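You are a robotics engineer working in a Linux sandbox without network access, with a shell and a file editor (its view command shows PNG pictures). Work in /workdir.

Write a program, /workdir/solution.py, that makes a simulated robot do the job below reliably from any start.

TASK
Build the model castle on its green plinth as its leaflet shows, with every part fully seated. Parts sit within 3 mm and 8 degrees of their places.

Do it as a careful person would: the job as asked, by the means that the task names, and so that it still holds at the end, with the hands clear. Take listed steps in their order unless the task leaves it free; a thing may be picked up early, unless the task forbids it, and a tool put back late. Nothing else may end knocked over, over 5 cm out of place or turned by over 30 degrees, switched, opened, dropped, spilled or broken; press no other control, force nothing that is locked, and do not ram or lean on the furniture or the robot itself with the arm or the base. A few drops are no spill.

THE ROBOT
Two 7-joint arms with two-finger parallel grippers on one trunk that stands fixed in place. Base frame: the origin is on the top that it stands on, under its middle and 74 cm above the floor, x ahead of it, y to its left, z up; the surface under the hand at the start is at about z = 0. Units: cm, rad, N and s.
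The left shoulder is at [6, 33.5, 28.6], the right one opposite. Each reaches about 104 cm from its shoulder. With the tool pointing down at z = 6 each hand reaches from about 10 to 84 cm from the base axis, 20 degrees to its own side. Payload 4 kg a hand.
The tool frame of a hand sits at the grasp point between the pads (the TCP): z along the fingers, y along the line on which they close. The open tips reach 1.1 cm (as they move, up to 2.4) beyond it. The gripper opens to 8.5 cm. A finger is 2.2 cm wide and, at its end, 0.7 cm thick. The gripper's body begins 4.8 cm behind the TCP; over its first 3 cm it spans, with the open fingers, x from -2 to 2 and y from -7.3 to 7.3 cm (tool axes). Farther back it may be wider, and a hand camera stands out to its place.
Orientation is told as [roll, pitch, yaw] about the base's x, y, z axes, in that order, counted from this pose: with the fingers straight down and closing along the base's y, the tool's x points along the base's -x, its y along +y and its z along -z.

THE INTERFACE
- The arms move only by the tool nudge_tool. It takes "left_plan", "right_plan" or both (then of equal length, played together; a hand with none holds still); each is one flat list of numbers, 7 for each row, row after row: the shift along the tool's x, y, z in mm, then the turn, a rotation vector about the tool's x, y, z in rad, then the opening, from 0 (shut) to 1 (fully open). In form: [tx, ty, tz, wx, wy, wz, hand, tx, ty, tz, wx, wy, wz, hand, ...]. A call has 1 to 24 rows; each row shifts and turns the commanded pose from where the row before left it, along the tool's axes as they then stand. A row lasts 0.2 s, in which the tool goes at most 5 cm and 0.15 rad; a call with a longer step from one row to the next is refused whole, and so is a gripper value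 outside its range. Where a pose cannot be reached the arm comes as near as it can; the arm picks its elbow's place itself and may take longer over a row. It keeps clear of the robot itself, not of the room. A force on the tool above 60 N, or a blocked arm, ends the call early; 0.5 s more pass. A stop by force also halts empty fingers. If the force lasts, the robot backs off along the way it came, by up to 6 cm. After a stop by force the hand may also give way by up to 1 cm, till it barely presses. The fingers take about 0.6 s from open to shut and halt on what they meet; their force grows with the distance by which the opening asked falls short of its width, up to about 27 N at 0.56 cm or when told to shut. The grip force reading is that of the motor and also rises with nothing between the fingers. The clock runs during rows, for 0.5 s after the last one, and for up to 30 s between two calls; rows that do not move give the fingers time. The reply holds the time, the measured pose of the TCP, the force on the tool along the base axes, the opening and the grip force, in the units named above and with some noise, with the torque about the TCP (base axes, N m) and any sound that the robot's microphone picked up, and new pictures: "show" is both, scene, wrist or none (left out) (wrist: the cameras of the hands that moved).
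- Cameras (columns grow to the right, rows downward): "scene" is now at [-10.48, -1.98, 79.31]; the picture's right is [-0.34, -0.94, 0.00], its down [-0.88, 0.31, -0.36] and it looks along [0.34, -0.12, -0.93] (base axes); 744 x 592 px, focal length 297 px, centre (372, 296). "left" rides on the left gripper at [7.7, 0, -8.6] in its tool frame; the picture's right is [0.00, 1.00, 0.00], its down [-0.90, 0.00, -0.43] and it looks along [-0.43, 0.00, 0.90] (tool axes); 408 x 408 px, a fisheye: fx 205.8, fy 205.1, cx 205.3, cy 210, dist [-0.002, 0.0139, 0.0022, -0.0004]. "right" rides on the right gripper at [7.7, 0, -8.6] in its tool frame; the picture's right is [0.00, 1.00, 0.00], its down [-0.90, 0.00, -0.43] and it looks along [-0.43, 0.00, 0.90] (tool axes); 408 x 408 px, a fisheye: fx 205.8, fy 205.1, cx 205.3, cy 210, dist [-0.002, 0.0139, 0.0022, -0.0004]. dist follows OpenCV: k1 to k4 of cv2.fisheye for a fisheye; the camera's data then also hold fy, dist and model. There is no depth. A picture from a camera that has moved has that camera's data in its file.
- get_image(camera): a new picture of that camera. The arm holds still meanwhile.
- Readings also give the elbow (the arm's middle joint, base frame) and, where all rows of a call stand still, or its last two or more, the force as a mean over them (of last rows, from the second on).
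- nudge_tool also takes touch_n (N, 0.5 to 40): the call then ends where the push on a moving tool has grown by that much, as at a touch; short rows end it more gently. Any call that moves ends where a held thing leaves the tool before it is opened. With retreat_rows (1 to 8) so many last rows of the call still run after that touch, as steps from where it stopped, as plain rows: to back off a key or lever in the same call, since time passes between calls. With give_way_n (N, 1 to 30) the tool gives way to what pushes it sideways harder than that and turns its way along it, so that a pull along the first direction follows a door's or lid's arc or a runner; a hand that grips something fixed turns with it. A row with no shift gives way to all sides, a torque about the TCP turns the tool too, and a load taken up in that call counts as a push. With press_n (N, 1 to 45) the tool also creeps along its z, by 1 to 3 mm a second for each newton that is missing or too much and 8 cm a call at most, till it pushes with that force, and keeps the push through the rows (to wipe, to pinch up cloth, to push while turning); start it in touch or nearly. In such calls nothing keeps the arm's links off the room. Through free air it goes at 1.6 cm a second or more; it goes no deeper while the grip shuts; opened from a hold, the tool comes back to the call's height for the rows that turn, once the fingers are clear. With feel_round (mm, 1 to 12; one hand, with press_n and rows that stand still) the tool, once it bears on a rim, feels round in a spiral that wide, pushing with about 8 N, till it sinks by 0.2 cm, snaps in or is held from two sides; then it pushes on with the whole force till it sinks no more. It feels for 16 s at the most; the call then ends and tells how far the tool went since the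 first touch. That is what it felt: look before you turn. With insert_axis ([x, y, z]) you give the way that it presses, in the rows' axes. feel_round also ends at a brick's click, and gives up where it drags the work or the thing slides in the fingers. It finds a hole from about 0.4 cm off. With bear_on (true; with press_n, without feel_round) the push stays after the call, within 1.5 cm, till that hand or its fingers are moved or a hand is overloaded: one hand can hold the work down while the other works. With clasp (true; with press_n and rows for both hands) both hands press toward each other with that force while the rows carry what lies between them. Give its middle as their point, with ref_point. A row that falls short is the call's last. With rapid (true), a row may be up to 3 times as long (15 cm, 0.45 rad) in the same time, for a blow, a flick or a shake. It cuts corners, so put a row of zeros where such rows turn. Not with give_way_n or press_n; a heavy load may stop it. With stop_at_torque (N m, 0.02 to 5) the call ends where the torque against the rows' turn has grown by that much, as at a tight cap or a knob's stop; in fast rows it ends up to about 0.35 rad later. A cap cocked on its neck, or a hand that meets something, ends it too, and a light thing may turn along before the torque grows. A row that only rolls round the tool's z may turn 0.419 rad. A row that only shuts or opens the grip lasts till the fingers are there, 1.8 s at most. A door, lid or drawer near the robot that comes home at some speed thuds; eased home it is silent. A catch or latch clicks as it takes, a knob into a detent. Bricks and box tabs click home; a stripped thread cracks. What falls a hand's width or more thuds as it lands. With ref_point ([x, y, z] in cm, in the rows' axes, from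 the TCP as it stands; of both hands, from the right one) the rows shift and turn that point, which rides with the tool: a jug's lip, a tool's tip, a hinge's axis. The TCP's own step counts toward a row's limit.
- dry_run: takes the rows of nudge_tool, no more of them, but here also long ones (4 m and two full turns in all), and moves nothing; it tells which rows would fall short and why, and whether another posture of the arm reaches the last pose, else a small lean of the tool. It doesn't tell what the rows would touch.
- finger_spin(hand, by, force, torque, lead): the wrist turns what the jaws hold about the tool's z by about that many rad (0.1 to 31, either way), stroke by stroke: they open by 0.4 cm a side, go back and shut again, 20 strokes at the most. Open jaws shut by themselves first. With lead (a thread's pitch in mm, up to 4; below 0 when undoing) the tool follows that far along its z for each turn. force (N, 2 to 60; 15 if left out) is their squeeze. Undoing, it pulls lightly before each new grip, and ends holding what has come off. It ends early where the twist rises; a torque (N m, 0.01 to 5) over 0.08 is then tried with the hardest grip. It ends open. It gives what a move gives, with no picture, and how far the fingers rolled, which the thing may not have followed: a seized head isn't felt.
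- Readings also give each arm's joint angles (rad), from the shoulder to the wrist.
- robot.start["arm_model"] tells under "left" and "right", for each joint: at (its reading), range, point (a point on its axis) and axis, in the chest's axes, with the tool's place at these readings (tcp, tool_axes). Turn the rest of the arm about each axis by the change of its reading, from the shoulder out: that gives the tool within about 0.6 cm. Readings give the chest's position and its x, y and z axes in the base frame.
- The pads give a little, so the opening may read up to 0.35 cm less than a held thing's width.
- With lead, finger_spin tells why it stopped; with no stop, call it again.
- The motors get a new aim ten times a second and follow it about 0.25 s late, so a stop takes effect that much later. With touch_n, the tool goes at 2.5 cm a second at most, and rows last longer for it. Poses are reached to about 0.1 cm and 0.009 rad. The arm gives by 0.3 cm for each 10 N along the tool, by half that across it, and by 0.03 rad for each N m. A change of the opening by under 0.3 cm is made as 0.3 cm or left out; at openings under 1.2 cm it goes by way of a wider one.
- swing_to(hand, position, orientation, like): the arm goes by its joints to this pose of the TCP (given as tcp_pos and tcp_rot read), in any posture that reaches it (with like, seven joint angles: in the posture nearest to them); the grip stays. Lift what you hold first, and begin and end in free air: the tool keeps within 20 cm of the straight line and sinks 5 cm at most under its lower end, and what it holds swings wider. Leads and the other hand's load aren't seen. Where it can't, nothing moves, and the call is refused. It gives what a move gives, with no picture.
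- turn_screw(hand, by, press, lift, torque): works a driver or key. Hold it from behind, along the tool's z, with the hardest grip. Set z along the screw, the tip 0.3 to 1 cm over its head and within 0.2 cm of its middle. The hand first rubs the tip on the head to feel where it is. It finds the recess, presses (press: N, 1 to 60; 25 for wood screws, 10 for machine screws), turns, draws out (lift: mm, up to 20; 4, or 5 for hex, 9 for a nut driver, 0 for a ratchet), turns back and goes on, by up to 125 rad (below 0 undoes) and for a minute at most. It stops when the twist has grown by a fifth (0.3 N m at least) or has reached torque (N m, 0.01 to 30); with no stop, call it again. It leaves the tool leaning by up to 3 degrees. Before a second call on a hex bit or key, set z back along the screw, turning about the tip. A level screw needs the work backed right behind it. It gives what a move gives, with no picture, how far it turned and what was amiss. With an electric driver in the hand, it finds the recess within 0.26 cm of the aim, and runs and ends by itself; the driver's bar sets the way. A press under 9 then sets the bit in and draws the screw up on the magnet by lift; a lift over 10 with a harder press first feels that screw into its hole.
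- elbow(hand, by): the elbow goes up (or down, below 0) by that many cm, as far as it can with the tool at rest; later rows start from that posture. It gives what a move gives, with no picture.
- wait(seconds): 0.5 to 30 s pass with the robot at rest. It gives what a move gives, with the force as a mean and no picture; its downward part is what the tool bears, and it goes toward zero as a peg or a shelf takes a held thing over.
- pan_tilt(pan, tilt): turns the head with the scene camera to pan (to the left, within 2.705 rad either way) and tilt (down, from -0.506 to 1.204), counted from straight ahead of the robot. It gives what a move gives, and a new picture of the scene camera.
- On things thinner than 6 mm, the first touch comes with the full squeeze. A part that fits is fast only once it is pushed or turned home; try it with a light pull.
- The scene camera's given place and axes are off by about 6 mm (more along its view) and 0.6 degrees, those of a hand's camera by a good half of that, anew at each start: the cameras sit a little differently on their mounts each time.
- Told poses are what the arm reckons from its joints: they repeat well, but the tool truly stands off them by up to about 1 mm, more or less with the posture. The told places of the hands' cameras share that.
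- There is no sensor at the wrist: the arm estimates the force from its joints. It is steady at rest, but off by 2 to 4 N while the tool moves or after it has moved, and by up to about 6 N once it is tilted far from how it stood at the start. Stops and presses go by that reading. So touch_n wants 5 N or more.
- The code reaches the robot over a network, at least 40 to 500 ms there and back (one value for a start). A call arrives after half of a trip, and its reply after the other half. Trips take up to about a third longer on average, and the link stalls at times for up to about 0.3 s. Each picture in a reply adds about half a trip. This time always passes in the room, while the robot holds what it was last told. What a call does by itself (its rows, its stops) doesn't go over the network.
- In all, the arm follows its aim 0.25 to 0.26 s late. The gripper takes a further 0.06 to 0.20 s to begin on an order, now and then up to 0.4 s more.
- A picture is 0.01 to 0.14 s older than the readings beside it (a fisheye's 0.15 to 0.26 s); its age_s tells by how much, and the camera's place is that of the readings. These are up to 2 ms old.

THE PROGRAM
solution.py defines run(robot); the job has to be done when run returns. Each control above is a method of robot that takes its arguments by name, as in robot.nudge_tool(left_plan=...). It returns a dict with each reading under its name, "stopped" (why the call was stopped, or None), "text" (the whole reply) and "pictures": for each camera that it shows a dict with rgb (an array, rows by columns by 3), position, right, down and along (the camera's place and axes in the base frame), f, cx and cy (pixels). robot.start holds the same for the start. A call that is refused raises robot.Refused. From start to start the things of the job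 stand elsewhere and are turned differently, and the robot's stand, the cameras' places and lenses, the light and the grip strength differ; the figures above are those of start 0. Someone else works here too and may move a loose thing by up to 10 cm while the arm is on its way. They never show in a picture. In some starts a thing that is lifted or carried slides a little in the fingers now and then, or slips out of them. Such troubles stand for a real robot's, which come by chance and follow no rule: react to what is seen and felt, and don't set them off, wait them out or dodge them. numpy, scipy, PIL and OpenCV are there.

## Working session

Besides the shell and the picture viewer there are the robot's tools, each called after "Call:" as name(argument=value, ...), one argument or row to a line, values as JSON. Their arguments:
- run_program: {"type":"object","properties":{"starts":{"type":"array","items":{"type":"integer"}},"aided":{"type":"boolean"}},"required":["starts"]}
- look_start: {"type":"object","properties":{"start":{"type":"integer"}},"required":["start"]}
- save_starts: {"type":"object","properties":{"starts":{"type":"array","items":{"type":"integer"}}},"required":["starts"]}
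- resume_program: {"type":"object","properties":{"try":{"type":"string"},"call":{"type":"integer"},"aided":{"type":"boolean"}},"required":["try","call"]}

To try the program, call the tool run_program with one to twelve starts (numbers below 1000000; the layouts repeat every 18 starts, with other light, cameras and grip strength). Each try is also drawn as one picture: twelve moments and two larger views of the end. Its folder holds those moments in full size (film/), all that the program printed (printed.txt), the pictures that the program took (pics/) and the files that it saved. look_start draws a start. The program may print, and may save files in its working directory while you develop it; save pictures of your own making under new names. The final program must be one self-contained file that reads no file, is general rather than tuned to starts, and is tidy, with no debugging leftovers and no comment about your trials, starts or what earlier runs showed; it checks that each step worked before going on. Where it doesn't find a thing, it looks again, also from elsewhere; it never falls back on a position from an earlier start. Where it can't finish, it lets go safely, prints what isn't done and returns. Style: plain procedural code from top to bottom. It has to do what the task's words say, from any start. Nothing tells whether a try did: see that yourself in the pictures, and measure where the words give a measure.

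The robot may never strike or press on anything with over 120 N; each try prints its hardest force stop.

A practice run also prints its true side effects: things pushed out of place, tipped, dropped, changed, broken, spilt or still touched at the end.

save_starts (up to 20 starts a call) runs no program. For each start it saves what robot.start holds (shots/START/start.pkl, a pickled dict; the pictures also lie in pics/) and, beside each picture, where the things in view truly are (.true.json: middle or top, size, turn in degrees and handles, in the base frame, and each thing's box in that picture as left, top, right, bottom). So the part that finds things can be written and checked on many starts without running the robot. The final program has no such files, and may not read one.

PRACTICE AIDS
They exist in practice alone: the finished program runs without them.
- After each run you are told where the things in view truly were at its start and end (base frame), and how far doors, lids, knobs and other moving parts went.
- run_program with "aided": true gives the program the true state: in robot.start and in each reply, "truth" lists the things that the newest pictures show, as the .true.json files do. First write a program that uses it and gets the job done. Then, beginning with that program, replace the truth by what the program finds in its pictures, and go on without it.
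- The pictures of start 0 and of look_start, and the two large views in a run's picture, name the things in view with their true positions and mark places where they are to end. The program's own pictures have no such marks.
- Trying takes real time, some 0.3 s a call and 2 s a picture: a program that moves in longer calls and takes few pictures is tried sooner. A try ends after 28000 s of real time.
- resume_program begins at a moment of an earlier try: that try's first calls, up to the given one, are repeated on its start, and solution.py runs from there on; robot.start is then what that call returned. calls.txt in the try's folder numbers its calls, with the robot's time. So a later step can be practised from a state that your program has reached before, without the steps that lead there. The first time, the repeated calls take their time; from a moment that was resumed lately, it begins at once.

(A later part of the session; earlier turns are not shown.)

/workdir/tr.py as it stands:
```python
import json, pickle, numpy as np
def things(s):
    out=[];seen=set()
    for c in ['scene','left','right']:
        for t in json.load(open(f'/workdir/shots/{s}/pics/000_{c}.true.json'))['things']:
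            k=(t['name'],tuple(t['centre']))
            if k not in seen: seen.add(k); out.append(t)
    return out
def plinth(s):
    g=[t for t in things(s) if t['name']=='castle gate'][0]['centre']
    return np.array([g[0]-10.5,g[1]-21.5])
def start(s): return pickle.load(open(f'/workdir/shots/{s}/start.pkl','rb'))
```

View /workdir/v/a.png

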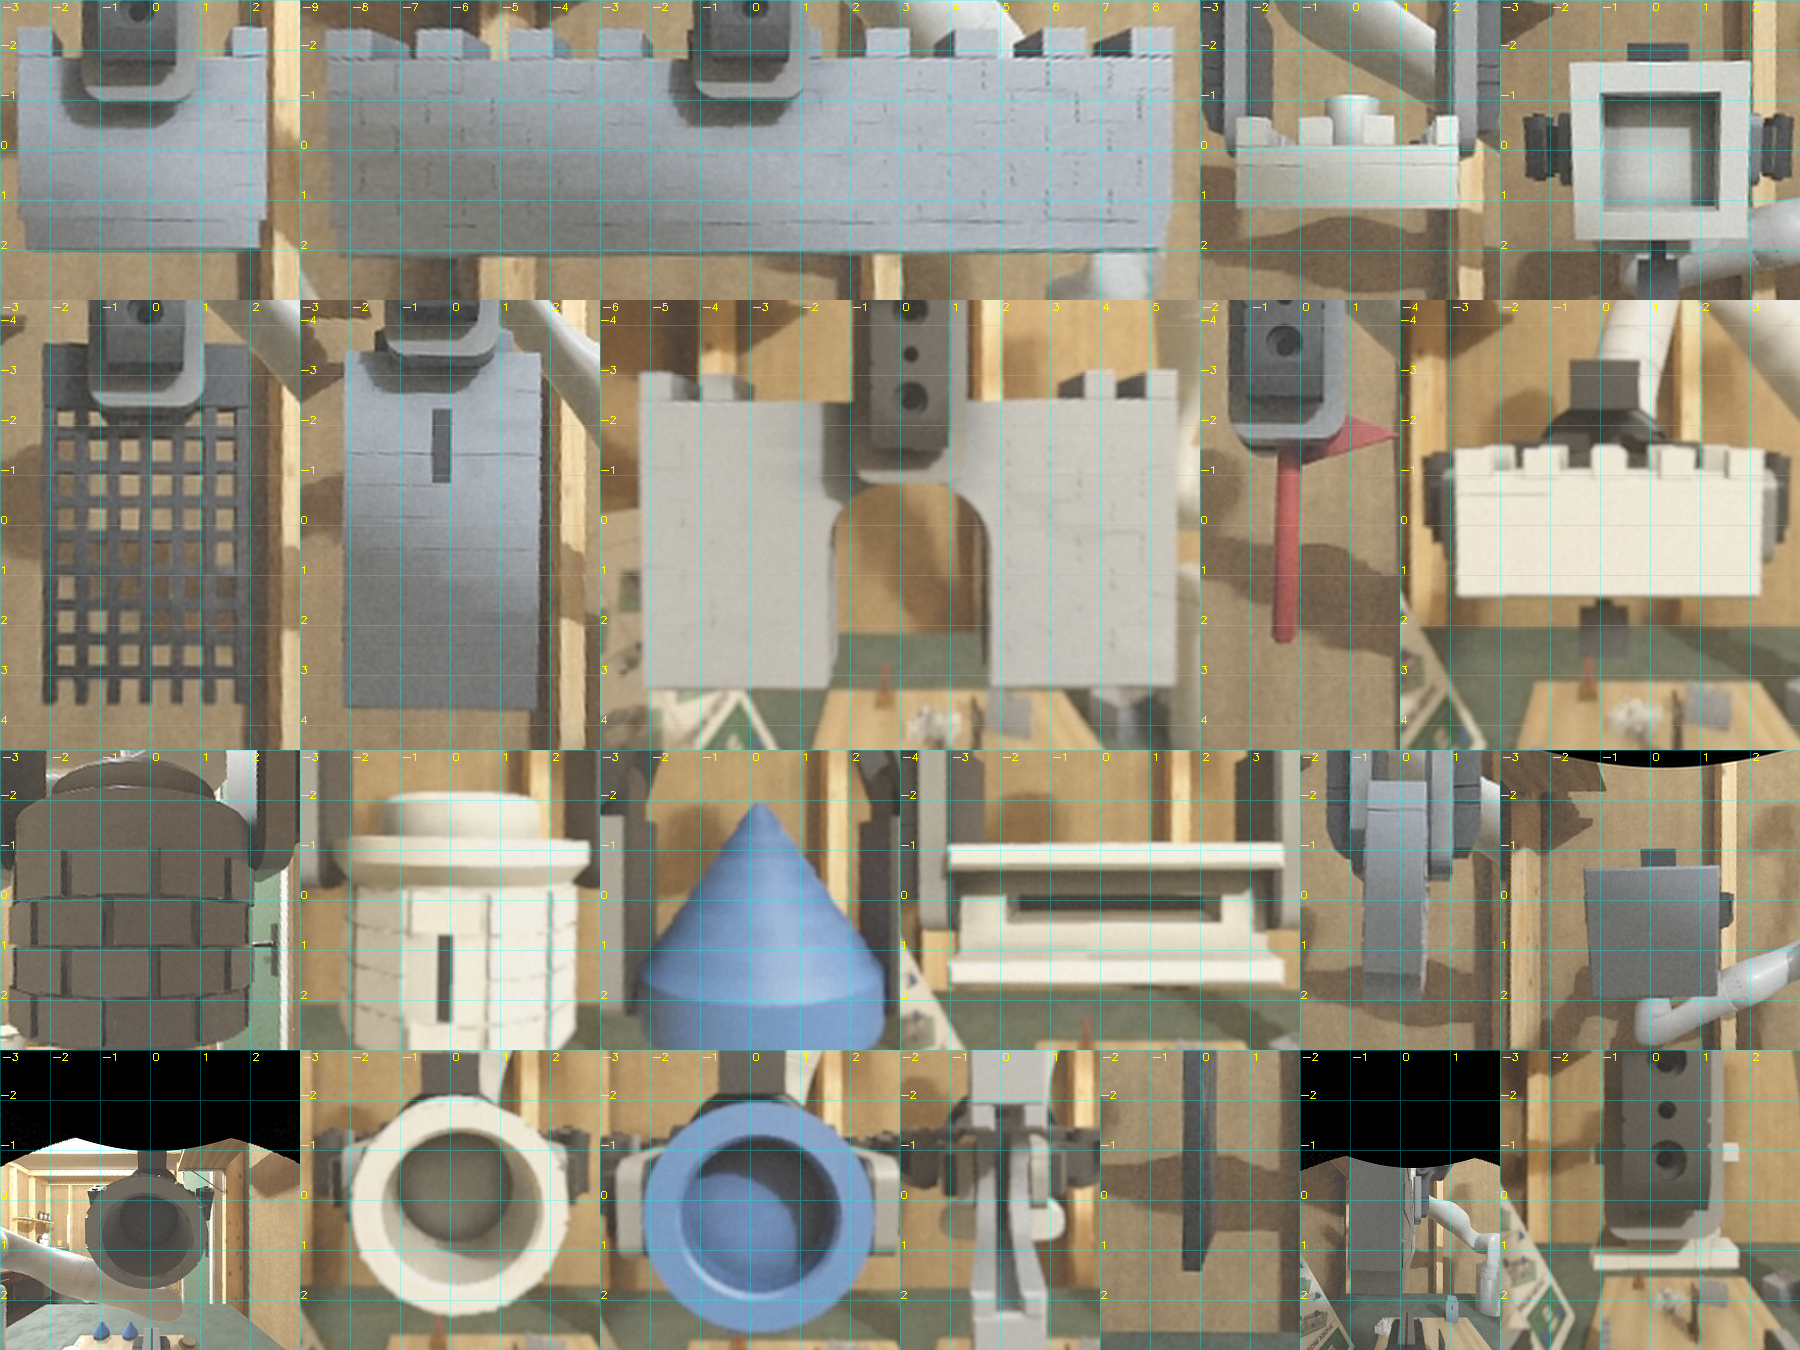

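```bash
cd /workdir; ls; cat build.py; cat devinit.py; cat src/00_head.py; cat src/10_shapes.py
```

```text
__pycache__
build.py
cam.py
dev.py
devinit.py
kin.py
meas.py
mont.py
mot.py
pics
runs
shots
solution.py
src
start0
tr.py
v
import glob,sys
def source(skip=()):
    return ''.join(open(f).read() for f in sorted(glob.glob('/workdir/src/*.py')) if not any(s in f for s in skip))
def load(g,skip=()):
    for f in sorted(glob.glob('/workdir/src/*.py')):
        if not any(s in f for s in skip): exec(compile(open(f).read(),f,'exec'),g)
if __name__=='__main__':
    open('/workdir/solution.py','w').write(source().rstrip()+'\n')
from tr import things as _things, plinth as _plinth
def dev_start(robot, s):
    S.robot=robot; S.reading=robot.start
    S.arm_model={h:{k:np.array(v) for k,v in robot.start['arm_model'][h].items()} for h in HANDS}
    S.chest=np.array(robot.start['chest position'])
    S.command={h:tool(h) for h in HANDS}; S.grip={h:1. for h in HANDS}; S.held={h:None for h in HANDS}
    p=_plinth(s); S.plinth=shift(p[0],p[1],2.4)@turn(z=-np.pi/2)
    S.robot_points=robot_points()
    S.parts=[]
    global FURNITURE, LEAFLET
    FURNITURE=box_points(np.array([[(-11.5,11.5),(-7.5,7.5),(-1.5,.6)]]),1.)
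    S.leaflet=S.plinth@shift(0,22.5,-2.4)@turn(x=-0.468)
    LEAFLET=Record(skin=box_points(np.array([[(-27,27),(0,.5),(0,29.7)]]),1.5))
    for t in _things(s):
        if t['name'] in('castle leaflet','castle plinth','castle parts board'): continue
        sz=np.array(t['size'])/2
        if t['tilt']==90: sz=sz[[0,2,1]]
        b=np.c_[-sz,sz]
        S.parts.append(Record(name=t['name'],pose=shift(*t['centre'])@turn(z=np.radians(t['yaw'])),shape=Record(skin=box_points(b[None],.5),bounds=b)))
def cam_at(target,R,dist,up):
    a=np.arctan2(-0.431,0.9024)+up
    T=R.copy(); T[:3,3]=np.array(target,float)-R[:3,:3]@(np.array([np.sin(a),0,np.cos(a)])*dist+[7.7,0,-8.6]); return T
"""Builds the model castle on its plinth, step by step as the leaflet shows.

Lengths are in cm, angles in rad, poses are 4 x 4 matrices in the base frame.
"""
from types import SimpleNamespace as Record

import cv2
import numpy as np
from scipy.spatial import cKDTree
from scipy.spatial.transform import Rotation

HANDS = ("left", "right")
OTHER = {"left": "right", "right": "left"}
SIDE = {"left": 1, "right": -1}
UP = np.array([0.0, 0.0, 1.0])

S = Record()  # the robot and all that is known about the room


class Trouble(Exception):
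    """A step did not go as planned."""


# ---------------------------------------------------------------- poses

def shift(x=0.0, y=0.0, z=0.0):
    pose = np.eye(4)
    pose[:3, 3] = x, y, z
    return pose


def turn(x=0.0, y=0.0, z=0.0):
    pose = np.eye(4)
    pose[:3, :3] = cv2.Rodrigues(np.array([x, y, z], float))[0]
    return pose


def frame(x_axis, y_axis, z_axis, origin):
    pose = np.eye(4)
    pose[:3] = np.array([x_axis, y_axis, z_axis, origin]).T
    return pose


def inv(pose):
    return frame(*pose[:3, :3], -pose[:3, 3] @ pose[:3, :3])


def apply(pose, points):
    return np.asarray(points, float) @ pose[:3, :3].T + pose[:3, 3]


def rotvec(pose):
    return Rotation.from_matrix(pose[:3, :3]).as_rotvec()


def norm(vectors):
    return np.linalg.norm(vectors, axis=-1)


def unit(vectors):
    return vectors / (norm(vectors)[..., None] + 1e-12)


def wrap(angle, period=2 * np.pi):
    return (angle + period / 2) % period - period / 2


def swing(a, b):
    """The rotation vector of the shortest turn from direction a to direction b."""
    axis = np.cross(a, b)
    if norm(axis) < 1e-6 and a @ b < 0:
        axis = np.cross(a, [0.6, 0.7, 0.4]) * 1e-6
    return unit(axis) * np.arctan2(norm(axis), a @ b)


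def turned(pose, vector):
    """The pose turned about its own origin by a rotation vector in base axes."""
    return shift(*pose[:3, 3]) @ turn(*vector) @ shift(*-pose[:3, 3]) @ pose


def pointing_down(position, yaw=0.0):
    return shift(*position) @ turn(z=yaw) @ turn(y=np.pi)


BOARD_MIDDLE, BOARD_SIZE, BOARD_TOP = np.array([0.0, 3.0]), np.array([75.0, 31.0]), 0.9
TABLE_SIZE = np.array([122.0, 84.0])
```

```bash
cd /workdir; cat src/40_arm.py; cat cam.py; cat tr.py; cat mont.py; cat dev.py; cat meas.py
```

```text
# ---------------------------------------------------------------- the arms and what they must miss

FULL_OPENING = 8.5
ARM_RADIUS = 5.0
JOINT_MARGIN = 0.06


def arm_pose(hand, joints):
    """The tool's pose, and a point and the axis of each joint."""
    model, pose = S.arm_model[hand], shift(*S.chest)
    points, axes = [], []
    for axis, point, at, angle in zip(model["axis"], model["point"], model["at"], joints):
        points.append(pose[:3, :3] @ point + pose[:3, 3])
        axes.append(pose[:3, :3] @ axis)
        step = turn(*axis * (angle - at))
        step[:3, 3] = point - step[:3, :3] @ point
        pose = pose @ step
    return pose @ frame(*model["tool_axes"], model["tcp"]), np.array(points), np.array(axes)


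def follow(hand, joints, path):
    """The postures in which the arm follows a path of tool poses; None where it cannot."""
    low, high = S.arm_model[hand]["range"].T
    low, high = np.minimum(low + JOINT_MARGIN, joints - 0.01), np.maximum(high - JOINT_MARGIN, joints + 0.01)
    low[3] = min(0.3, joints[3] - 0.01)
    postures = []
    for goal in path:
        for _ in range(6):
            pose, points, axes = arm_pose(hand, joints)
            spin = cv2.Rodrigues(goal[:3, :3] @ pose[:3, :3].T)[0].ravel()
            error = np.r_[(goal[:3, 3] - pose[:3, 3]) / 30, spin]
            if norm(error) < 0.004:
                break
            rates = np.vstack([np.cross(axes, pose[:3, 3] - points).T / 30, axes.T])
            joints = joints + rates.T @ np.linalg.solve(rates @ rates.T + 1e-3 * np.eye(6), error)
        if norm(error) > 0.01 or (joints < low).any() or (joints > high).any():
            return None
        postures.append(Record(joints=joints, pose=goal, points=points))
    return postures


def tip_reach(width):
    """How far the finger tips stand beyond the TCP at an opening."""
    return np.sqrt(5.715 ** 2 - (width / 2 - 0.49) ** 2) - 3.25


def hand_boxes(width, wider=None):
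    """The hand as boxes (x, y and z ranges, tool frame); the fingers sweep from width to wider."""
    wider = wider or width
    near, far, tip, short = width / 2, wider / 2, tip_reach(width), tip_reach(wider)
    finger = [[(-1.1, 1.1), (near, far + 0.7), (short - 3.75, tip)],
              [(-0.8, 0.8), (near + 0.7, far + 1.35), (short - 3.75, tip - 0.55)],
              [(-1.5, 1.5), (near + 0.1, far + 3.1), (-4.8, tip - 3.95)],
              [(-1.0, 1.0), (near + 1.0, min(far + 5.0, 7.3)), (-4.8, tip - 5.7)]]
    mirrored = [[x, (-y[1], -y[0]), z] for x, y, z in finger]
    body = [[(-2.0, 2.0), (-6.2 - far / 4, 6.2 + far / 4), (-9.3, -4.8)],
            [(-3.8, 3.8), (-4.0, 4.0), (-20.0, -7.5)],
            [(3.8, 10.0), (-2.2, 2.2), (-13.5, -7.5)]]
    return np.array(finger + mirrored + body)


def box_points(boxes, step):
    """Points on the faces of boxes."""
    points = []
    for box in boxes:
        grid = np.stack(np.meshgrid(*[np.linspace(a, b, int((b - a) / step) + 2) for a, b in box]), -1)
        grid = grid.reshape(-1, 3)
        points.append(grid[((grid == box[:, 0]) | (grid == box[:, 1])).any(1)])
    return np.vstack(points)


def box_gap(boxes, pose, points):
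    """The least distance from the points to boxes that ride with a pose; below 0 inside."""
    local = apply(inv(pose), points)
    local = local[((local > boxes[:, :, 0].min(0) - 3) & (local < boxes[:, :, 1].max(0) + 3)).all(1)]
    if not len(local):
        return 3.0
    out = np.maximum(boxes[:, None, :, 0] - local, local - boxes[:, None, :, 1])
    return (norm(np.maximum(out, 0)) + np.minimum(out.max(2), 0)).min()


def ground(points):
    """The height of the table or the board under points."""
    local = apply(inv(S.plinth), points)
    return np.where((abs(local[..., :2] - BOARD_MIDDLE) < BOARD_SIZE / 2).all(-1), BOARD_TOP, 0.0)


def ground_gap(boxes, pose):
    corners = apply(pose, boxes[:, [0, 1, 2], CORNERS].reshape(-1, 3))
    return (corners[:, 2] - ground(corners)).min()


CORNERS = np.array([(x, y, z) for x in (0, 1) for y in (0, 1) for z in (0, 1)])


def link_balls(points, pose):
    """Middles of the balls that stand for upper arm, forearm and wrist."""
    ends = [points[1], points[3], points[5], apply(pose, [0, 0, -19])]
    return np.vstack([np.linspace(a, b, n)[1:] for a, b, n in zip(ends, ends[1:], (12, 9, 4))])


def arm_points(hand, posture=None, width=None):
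    """Points on an arm, its hand and what that holds."""
    if posture is None:
        posture = Record(pose=tool(hand), points=arm_pose(hand, joints_of(hand))[1])
    around = unit(np.vstack([CORNERS - 0.5, np.eye(3), -np.eye(3)])) * ARM_RADIUS
    links = (link_balls(posture.points, posture.pose)[:, None] + around).reshape(-1, 3)
    points = [links, apply(posture.pose, box_points(hand_boxes(opening(hand) if width is None else width), 0.7))]
    if S.held[hand]:
        points.append(apply(posture.pose @ S.held[hand].in_hand, S.held[hand].shape.skin))
    return np.vstack(points)


def robot_points():
    """Points on the trunk and on the columns under the shoulders."""
    angles = np.linspace(0, 2 * np.pi, 30, endpoint=False)
    ring = np.c_[np.cos(angles), np.sin(angles), 0 * angles]
    points = [ring * 4.8 + (6, y, z) for y in (-33, 33) for z in np.arange(0, 35, 1.0)]
    points += [ring * 4.6 + (0, 0, z) for z in np.arange(0, 6, 1.0)]
    points += [ring * 2.2 + (-z / 6, 0, z) for z in np.arange(6, 80, 2.0)]
    return np.vstack(points + [box_points(np.array([[(-12, 8.5), (-2.6, 2.6), (5, 10.5)]]), 1.0)])


def room_points(without=()):
    """Points on everything that stands on the table."""
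    parts = [apply(p.pose, p.shape.skin) for p in S.parts
             if p.pose is not None and not any(p is q for q in (*without, *S.held.values()))]
    return np.vstack([S.robot_points, apply(S.plinth, FURNITURE), apply(S.leaflet, LEAFLET.skin), *parts])


def wall_gap(points):
    """How far points stay inside the table's right and far edges, where the room's walls rise."""
    local = apply(inv(S.plinth), points)
    return min(TABLE_SIZE[0] / 2 - local[:, 0].max(), TABLE_SIZE[1] / 2 - local[:, 1].max())


def links_clear(postures, tree):
    balls = np.vstack([link_balls(p.points, p.pose) for p in postures])
    own_shoulder = norm(balls - postures[0].points[1]) < 13
    gap = min(tree.query(balls[~own_shoulder])[0].min(), wall_gap(balls), balls[:, 2].min() - 2)
    return gap > ARM_RADIUS + 0.5


def load_boxes(hand):
    """What a hand holds as a box in that thing's frame, and that frame in the tool's."""
    held = S.held[hand]
    return (held.shape.bounds[None], held.in_hand) if held else None


def path_clear(postures, boxes, load, points, tree, margin):
    """Whether arm, hand and load keep a margin, which tapers to what the path's ends have."""
    def gap(pose):
        gaps = [box_gap(boxes, pose, points), ground_gap(boxes, pose), wall_gap(apply(pose, [(10, 0, -10)])) - 2]
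        if load:
            gaps += [box_gap(load[0], pose @ load[1], points), ground_gap(load[0], pose @ load[1])]
        return min(gaps)

    if not links_clear(postures[1:], tree):
        return False
    poses = [p.pose for p in postures]
    start = min(gap(poses[0]), margin) - 0.05
    for k, (a, b) in enumerate(zip(poses, poses[1:])):
        need = start if k < 2 else margin
        if min(gap(b), gap(shift(*(a[:3, 3] - b[:3, 3]) / 2) @ b)) < need:
            return False
    return True


# ---------------------------------------------------------------- moving

def line(start, goal, extra_turns=0, step=4.0):
    """Poses along a straight move; the roll about the tool's z may go the long way round."""
    lean = swing(start[:3, 2], goal[:3, 2])
    rest = inv(turn(*lean) @ start) @ goal
    roll = np.arctan2(rest[1, 0], rest[0, 0]) + 2 * np.pi * extra_turns
    way = goal[:3, 3] - start[:3, 3]
    count = max(1, int(np.ceil(max(norm(way) / step, np.hypot(norm(lean), roll) / 0.145))))
    return [shift(*way * s) @ turned(start, lean * s) @ turn(z=roll * s) for s in np.arange(1, count + 1) / count]


def upright(pose, position):
    """The tool set straight down at a position, with the roll that it has in a pose."""
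    return shift(*position - pose[:3, 3]) @ turned(pose, swing(pose[:3, 2], -UP))


def routes(hand, start, goal):
    """Ways from one pose in free air to another, the plain ones first."""
    a, b = start[:3, 3], goal[:3, 3]
    hub = np.array([36.0, SIDE[hand] * 15.0, 28.0])
    over = [[p + UP * max(z - p[2], 0) for p in (a, b)] for z in (20, 27, 35)]
    plans = [([], [])]
    plans += [([shift(*p - a) @ start], [shift(*q - b) @ goal]) for p, q in over]
    plans += [([upright(start, hub)], [upright(goal, hub)])]
    plans += [([shift(*p - a) @ start, upright(start, hub)], [upright(goal, hub), shift(*q - b) @ goal])
              for p, q in over]
    for before, after in plans:
        stops = [start, *before, *after, goal]
        for extra in (0, 1, -1):
            path = []
            for k, (p, q) in enumerate(zip(stops, stops[1:])):
                if not np.allclose(p, q) or k == len(before):
                    path += line(p, q, extra if k == len(before) else 0)
            yield path


def find_route(hand, goal, then=(), points=None, width=None, margin=1.5):
    """A clear path to the goal from which the arm can go on through the poses of then."""
    points = np.vstack([room_points(), arm_points(OTHER[hand])]) if points is None else points
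    tree, start = cKDTree(points), S.command[hand]
    boxes = hand_boxes(*sorted([opening(hand), opening(hand) if width is None else width]))
    now = Record(pose=start, points=arm_pose(hand, joints_of(hand))[1])
    for path in routes(hand, start, goal):
        postures = follow(hand, joints_of(hand), [*path, *then])
        if postures and path_clear([now, *postures[:len(path)]], boxes, load_boxes(hand), points, tree, margin):
            return path
    return None


def tool(hand):
    """The measured pose of a tool."""
    pose = shift(*S.reading[hand + "_tcp_pos"])
    pose[:3, :3] = Rotation.from_euler("xyz", S.reading[hand + "_tcp_rot"]).as_matrix()
    return pose @ turn(y=np.pi)


def joints_of(hand):
    return np.array(S.reading[hand + "_joint angles"], float)


def opening(hand):
    return min(S.reading[hand + "_grip_width"], FULL_OPENING)


def play(hand, path, width=None, **options):
    """Sends a path as rows; returns False if the robot ended it early."""
    if width is not None:
        S.grip[hand] = float(np.clip(width / FULL_OPENING, 0, 1))
    for first in range(0, len(path), 24):
        rows = []
        for pose in path[first:first + 24]:
            step = inv(S.command[hand]) @ pose
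            rows += [*step[:3, 3] * 10, *rotvec(step), S.grip[hand]]
            S.command[hand] = pose
        S.reading = S.robot.nudge_tool(**{hand + "_plan": [round(float(v), 6) for v in rows]}, **options)
        if S.reading["stopped"] or "out of reach" in S.reading["text"]:
            S.command[hand] = tool(hand)
            return False
    return True


def move(hand, goal, width=None, step=4.0):
    """A straight move that is expected to meet nothing."""
    if not play(hand, line(S.command[hand], goal, step=step), width):
        raise Trouble(f"the {hand} hand did not get there: {S.reading['stopped'] or 'out of reach'}")


def travel(hand, goal, then=(), width=None, margin=1.5):
    """Goes to a pose in free air, round whatever is in the way."""
    path = find_route(hand, goal, then, width=width, margin=margin)
    if path is None:
        raise Trouble(f"no clear way for the {hand} hand")
    if not play(hand, path, width):
        raise Trouble(f"the {hand} hand did not get there: {S.reading['stopped'] or 'out of reach'}")


def set_fingers(hand, width):
    play(hand, [S.command[hand]], width)


import json, numpy as np, cv2
def load(path):
    c=json.load(open(path[:-4]+'.json'))
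    for k in ('position','right','down','along'): c[k]=np.array(c[k],float)
    c['rgb']=cv2.imread(path)[:,:,::-1].copy()
    return c
def project(c,P):
    P=np.asarray(P,float)
    q=(P-c['position'])@np.array([c['right'],c['down'],c['along']]).T
    if 'dist' in c:
        r=np.hypot(q[...,0],q[...,1])+1e-12; th=np.arctan2(r,q[...,2]); k=c['dist']; t2=th*th
        d=th*(1+t2*(k[0]+t2*(k[1]+t2*(k[2]+t2*k[3]))))
        return np.stack([c['f']*d*q[...,0]/r+c['cx'],c['fy']*d*q[...,1]/r+c['cy']],-1)
    return np.stack([c['f']*q[...,0]/q[...,2]+c['cx'],c['f']*q[...,1]/q[...,2]+c['cy']],-1)
def rect(c,o,ex,ey,w,h,res):
    xs=(np.arange(int(w/res))+.5)*res-w/2; ys=(np.arange(int(h/res))+.5)*res-h/2
    P=np.array(o)+xs[None,:,None]*np.array(ex)+ys[:,None,None]*np.array(ey)
    uv=project(c,P).astype(np.float32)
    return cv2.remap(c['rgb'],uv[...,0],uv[...,1],cv2.INTER_LANCZOS4)
def grid(im,w,h,res,step=1.0,o=(0,0)):
    im=np.ascontiguousarray(im).copy(); ov=im.copy()
    for x in np.arange(np.ceil((o[0]-w/2)/step),(o[0]+w/2)/step)*step:
        u=int(round((x-o[0]+w/2)/res)); cv2.line(ov,(u,0),(u,im.shape[0]),(0,255,255),1); cv2.putText(im,'%g'%x,(u+2,10),0,.35,(255,255,0),1);cv2.putText(ov,'%g'%x,(u+2,10),0,.35,(255,255,0),1)
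    for y in np.arange(np.ceil((o[1]-h/2)/step),(o[1]+h/2)/step)*step:
        v=int(round((y-o[1]+h/2)/res)); cv2.line(ov,(0,v),(im.shape[1],v),(0,255,255),1); cv2.putText(im,'%g'%y,(0,v-2),0,.35,(255,255,0),1);cv2.putText(ov,'%g'%y,(0,v-2),0,.35,(255,255,0),1)
    return cv2.addWeighted(im,.7,ov,.3,0)
import json, pickle, numpy as np
def things(s):
    out=[];seen=set()
    for c in ['scene','left','right']:
        for t in json.load(open(f'/workdir/shots/{s}/pics/000_{c}.true.json'))['things']:
            k=(t['name'],tuple(t['centre']))
            if k not in seen: seen.add(k); out.append(t)
    return out
def plinth(s):
    g=[t for t in things(s) if t['name']=='castle gate'][0]['centre']
    return np.array([g[0]-10.5,g[1]-21.5])
def start(s): return pickle.load(open(f'/workdir/shots/{s}/start.pkl','rb'))
import sys, cv2, numpy as np
def mont(files, cols, scale, out, crop=None):
    ims=[]
    for f in files:
        im=cv2.imread(f) if isinstance(f,str) else f
        if crop: im=im[crop[1]:crop[3],crop[0]:crop[2]]
        im=cv2.resize(im,None,fx=scale,fy=scale,interpolation=cv2.INTER_CUBIC if scale>1 else cv2.INTER_AREA)
        if isinstance(f,str): cv2.putText(im,f.split('/')[-1][:-4],(4,14),0,0.45,(0,255,255),1)
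        ims.append(im)
    h=max(i.shape[0] for i in ims); w=max(i.shape[1] for i in ims)
    rows=(len(ims)+cols-1)//cols
    M=np.zeros((rows*h,cols*w,3),np.uint8)
    for k,i in enumerate(ims):
        M[k//cols*h:k//cols*h+i.shape[0],k%cols*w:k%cols*w+i.shape[1]]=i
    cv2.imwrite(out,M)
if __name__=='__main__':
    mont(sys.argv[4:],int(sys.argv[1]),float(sys.argv[2]),sys.argv[3])
"""Logging proxy for the robot (development only)."""
import pickle, os, time
class Log:
    def __init__(s, robot, verbose=False):
        s._r=robot; s.start=robot.start; s.Refused=robot.Refused; s.log=[]; s.verbose=verbose
        s._f=open('log.pkl','wb'); s.n=0
        pickle.dump(('start',{},{k:v for k,v in robot.start.items() if k!='pictures'}),s._f)
    def __getattr__(s,name):
        f=getattr(s._r,name)
        def call(**kw):
            s.n+=1
            try: r=f(**kw)
            except s.Refused as e:
                pickle.dump((name,kw,{'refused':str(e)}),s._f); s._f.flush(); print('  [%d] REFUSED'%s.n,name,str(e)[:300]); raise
            pickle.dump((name,kw,{k:v for k,v in r.items() if k!='pictures'}),s._f); s._f.flush()
            return r
        return call
def read(run):
    out=[]
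    with open(run+'/log.pkl','rb') as f:
        while True:
            try: out.append(pickle.load(f))
            except EOFError: return out
from cam import *; from mont import mont
def view(f,centre,depth,w,h,res=0.02):
    c=load(f); c['rgb']=(255*(c['rgb']/255.)**0.7).astype(np.uint8)
    s=np.sign(c['along'][1]); o=np.array(centre,float); o[1]-=s*depth
    return grid(rect(c,o,[s,0,0],[0,0,-1],w,h,res),w,h,res,1)[:,:,::-1]
A='runs/004_start4/pics/';B='runs/008_start10/pics/';C='runs/009_start10/pics/'
if __name__=='__main__':
  P=[40,7,30]; Q=[40,5,30]
  r1=np.hstack([view(A+'012_left.png',P,.6,6,6),view(A+'044_left.png',P,.6,18,6),view(A+'135_left.png',P,2.3,6,6),view(A+'139_left.png',[40,8.5,30],1.35,6,6)])
  r2=np.hstack([view(A+'073_left.png',P,.2,6,9),view(A+'102_left.png',P,2,6,9),view(B+'012_left.png',Q,.8,12,9),view(A+'157_left.png',P,0,4,9),view(C+'033_left.png',[40,3.5,30],1.3,8,9)])
  r3=np.hstack([view(A+'241_right.png',[40,13,30],0,6,6),view(C+'060_left.png',Q,0,6,6),view(C+'095_left.png',Q,0,6,6),view(C+'018_left.png',Q,.5,8,6),view(A+'017_left.png',P,2.55,4,6),view(A+'111_left.png',[40,8.5,30],4.1,6,6)])
  r4=np.hstack([view(A+'246_right.png',[40,11.5,30],2.2,6,6),view(C+'071_left.png',[40,3.5,30],2.2,6,6),view(C+'105_left.png',[40,3.5,30],2.1,6,6),view(B+'027_left.png',[40,3.5,30],3.3,4,6),view(A+'078_left.png',[40,7,28],2.1,4,6),view(A+'049_left.png',[40,7,30],8.55,4,6),view(C+'013_left.png',Q,3.1,6,6)])
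  cv2.imwrite('v/a.png',np.vstack([r1,r2,r3,r4]))
```

View /workdir/start0/pics/000_scene.png

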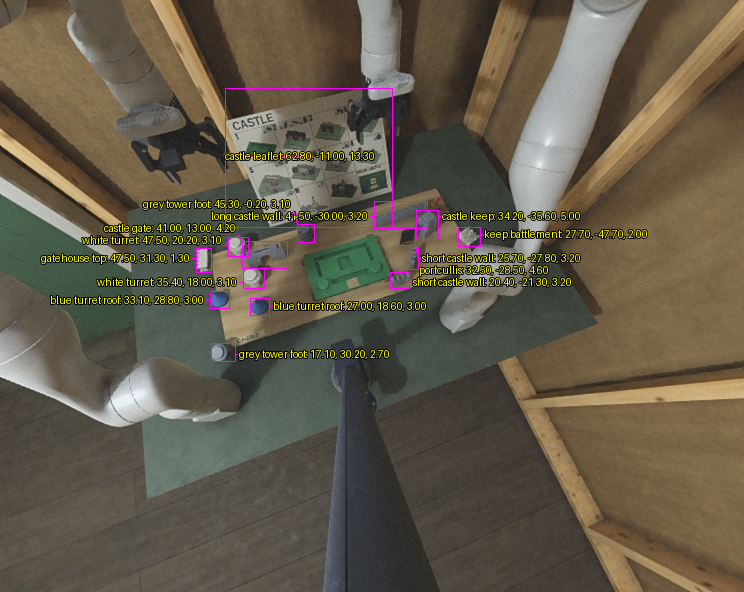

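```bash
cd /workdir; python3 meas.py; ls runs; ls runs/002_start0/pics | head -80; python3 -c "
from tr import *
for t in things(0): print(t)"
```

```text
002_start0
003_start0
004_start4
006_start10
007_start10
008_start10
009_start10
000_left.json
000_left.png
000_right.json
000_right.png
000_scene.json
000_scene.png
004_right.json
004_right.png
006_right.json
006_right.png
008_right.json
008_right.png
011_right.json
011_right.png
013_right.json
013_right.png
015_right.json
015_right.png
018_right.json
018_right.png
020_right.json
020_right.png
024_right.json
024_right.png
026_right.json
026_right.png
028_right.json
028_right.png
031_right.json
031_right.png
033_right.json
033_right.png
036_right.json
036_right.png
038_scene.json
038_scene.png
{'name': 'long castle wall', 'centre': [41.5, -30.0, 3.2], 'size': [17.1, 1.2, 4.6], 'yaw': -90.0, 'tilt': 0, 'foot_top_z': [0.9, 5.5], 'box': [374, 201, 427, 228]}
{'name': 'short castle wall', 'centre': [20.4, -21.3, 3.2], 'size': [5.1, 1.2, 4.6], 'yaw': 90.0, 'tilt': 0, 'foot_top_z': [0.9, 5.5], 'box': [390, 272, 409, 288]}
{'name': 'short castle wall', 'centre': [25.7, -27.8, 3.2], 'size': [5.1, 1.2, 4.6], 'yaw': -34.0, 'tilt': 0, 'foot_top_z': [0.9, 5.5], 'box': [409, 247, 418, 269]}
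{'name': 'castle gate', 'centre': [41.0, 13.0, 4.2], 'size': [11.0, 1.6, 6.6], 'yaw': -90.0, 'tilt': 0, 'foot_top_z': [0.9, 7.5], 'box': [242, 241, 287, 268]}
{'name': 'portcullis', 'centre': [32.5, -28.5, 4.6], 'size': [4.2, 0.4, 7.3], 'yaw': -90.0, 'tilt': 0, 'foot_top_z': [0.9, 8.2], 'box': [399, 227, 415, 245]}
{'name': 'gatehouse top', 'centre': [47.5, 31.3, 1.3], 'size': [6.2, 2.6, 3.1], 'yaw': 172.0, 'tilt': 90, 'foot_top_z': [0.0, 2.6], 'box': [196, 248, 211, 272]}
{'name': 'grey tower foot', 'centre': [17.1, 30.2, 2.7], 'size': [4.4, 4.4, 4.4], 'yaw': 0.0, 'tilt': 14, 'foot_top_z': [-0.2, 5.6], 'box': [211, 343, 235, 361]}
{'name': 'white turret', 'centre': [35.4, 18.0, 3.1], 'size': [5.0, 5.0, 4.4], 'yaw': -49.0, 'tilt': 0, 'foot_top_z': [0.9, 5.3], 'box': [243, 268, 264, 288]}
{'name': 'blue turret roof', 'centre': [33.1, 28.8, 3.0], 'size': [4.8, 4.8, 4.2], 'yaw': 164.0, 'tilt': 0, 'foot_top_z': [0.9, 5.1], 'box': [210, 291, 229, 308]}
{'name': 'grey tower foot', 'centre': [45.3, -0.2, 3.1], 'size': [4.4, 4.4, 4.4], 'yaw': 40.0, 'tilt': 0, 'foot_top_z': [0.9, 5.3], 'box': [297, 224, 314, 242]}
{'name': 'white turret', 'centre': [47.5, 20.2, 3.1], 'size': [5.0, 5.0, 4.4], 'yaw': -174.0, 'tilt': 0, 'foot_top_z': [0.9, 5.3], 'box': [228, 237, 248, 256]}
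{'name': 'blue turret roof', 'centre': [27.0, 18.6, 3.0], 'size': [4.8, 4.8, 4.2], 'yaw': 171.0, 'tilt': 0, 'foot_top_z': [0.9, 5.1], 'box': [250, 298, 269, 315]}
{'name': 'castle keep', 'centre': [34.2, -35.6, 5.0], 'size': [4.0, 4.0, 8.2], 'yaw': 18.0, 'tilt': 0, 'foot_top_z': [0.9, 9.1], 'box': [416, 210, 438, 239]}
{'name': 'keep battlement', 'centre': [27.7, -47.7, 2.0], 'size': [4.6, 4.6, 2.7], 'yaw': -159.0, 'tilt': 13, 'foot_top_z': [0.0, 4.0], 'box': [458, 227, 480, 246]}
{'name': 'red flag', 'centre': [41.5, -43.5, 3.5], 'size': [2.4, 0.5, 5.3], 'yaw': -90.0, 'tilt': 2, 'foot_top_z': [0.8, 6.2]}
{'name': 'castle leaflet', 'centre': [62.8, -11.0, 13.3], 'size': [42.0, 19.3, 26.5], 'yaw': -90.0, 'tilt': 0, 'foot_top_z': [0.0, 26.5], 'box': [225, 88, 392, 227]}
```

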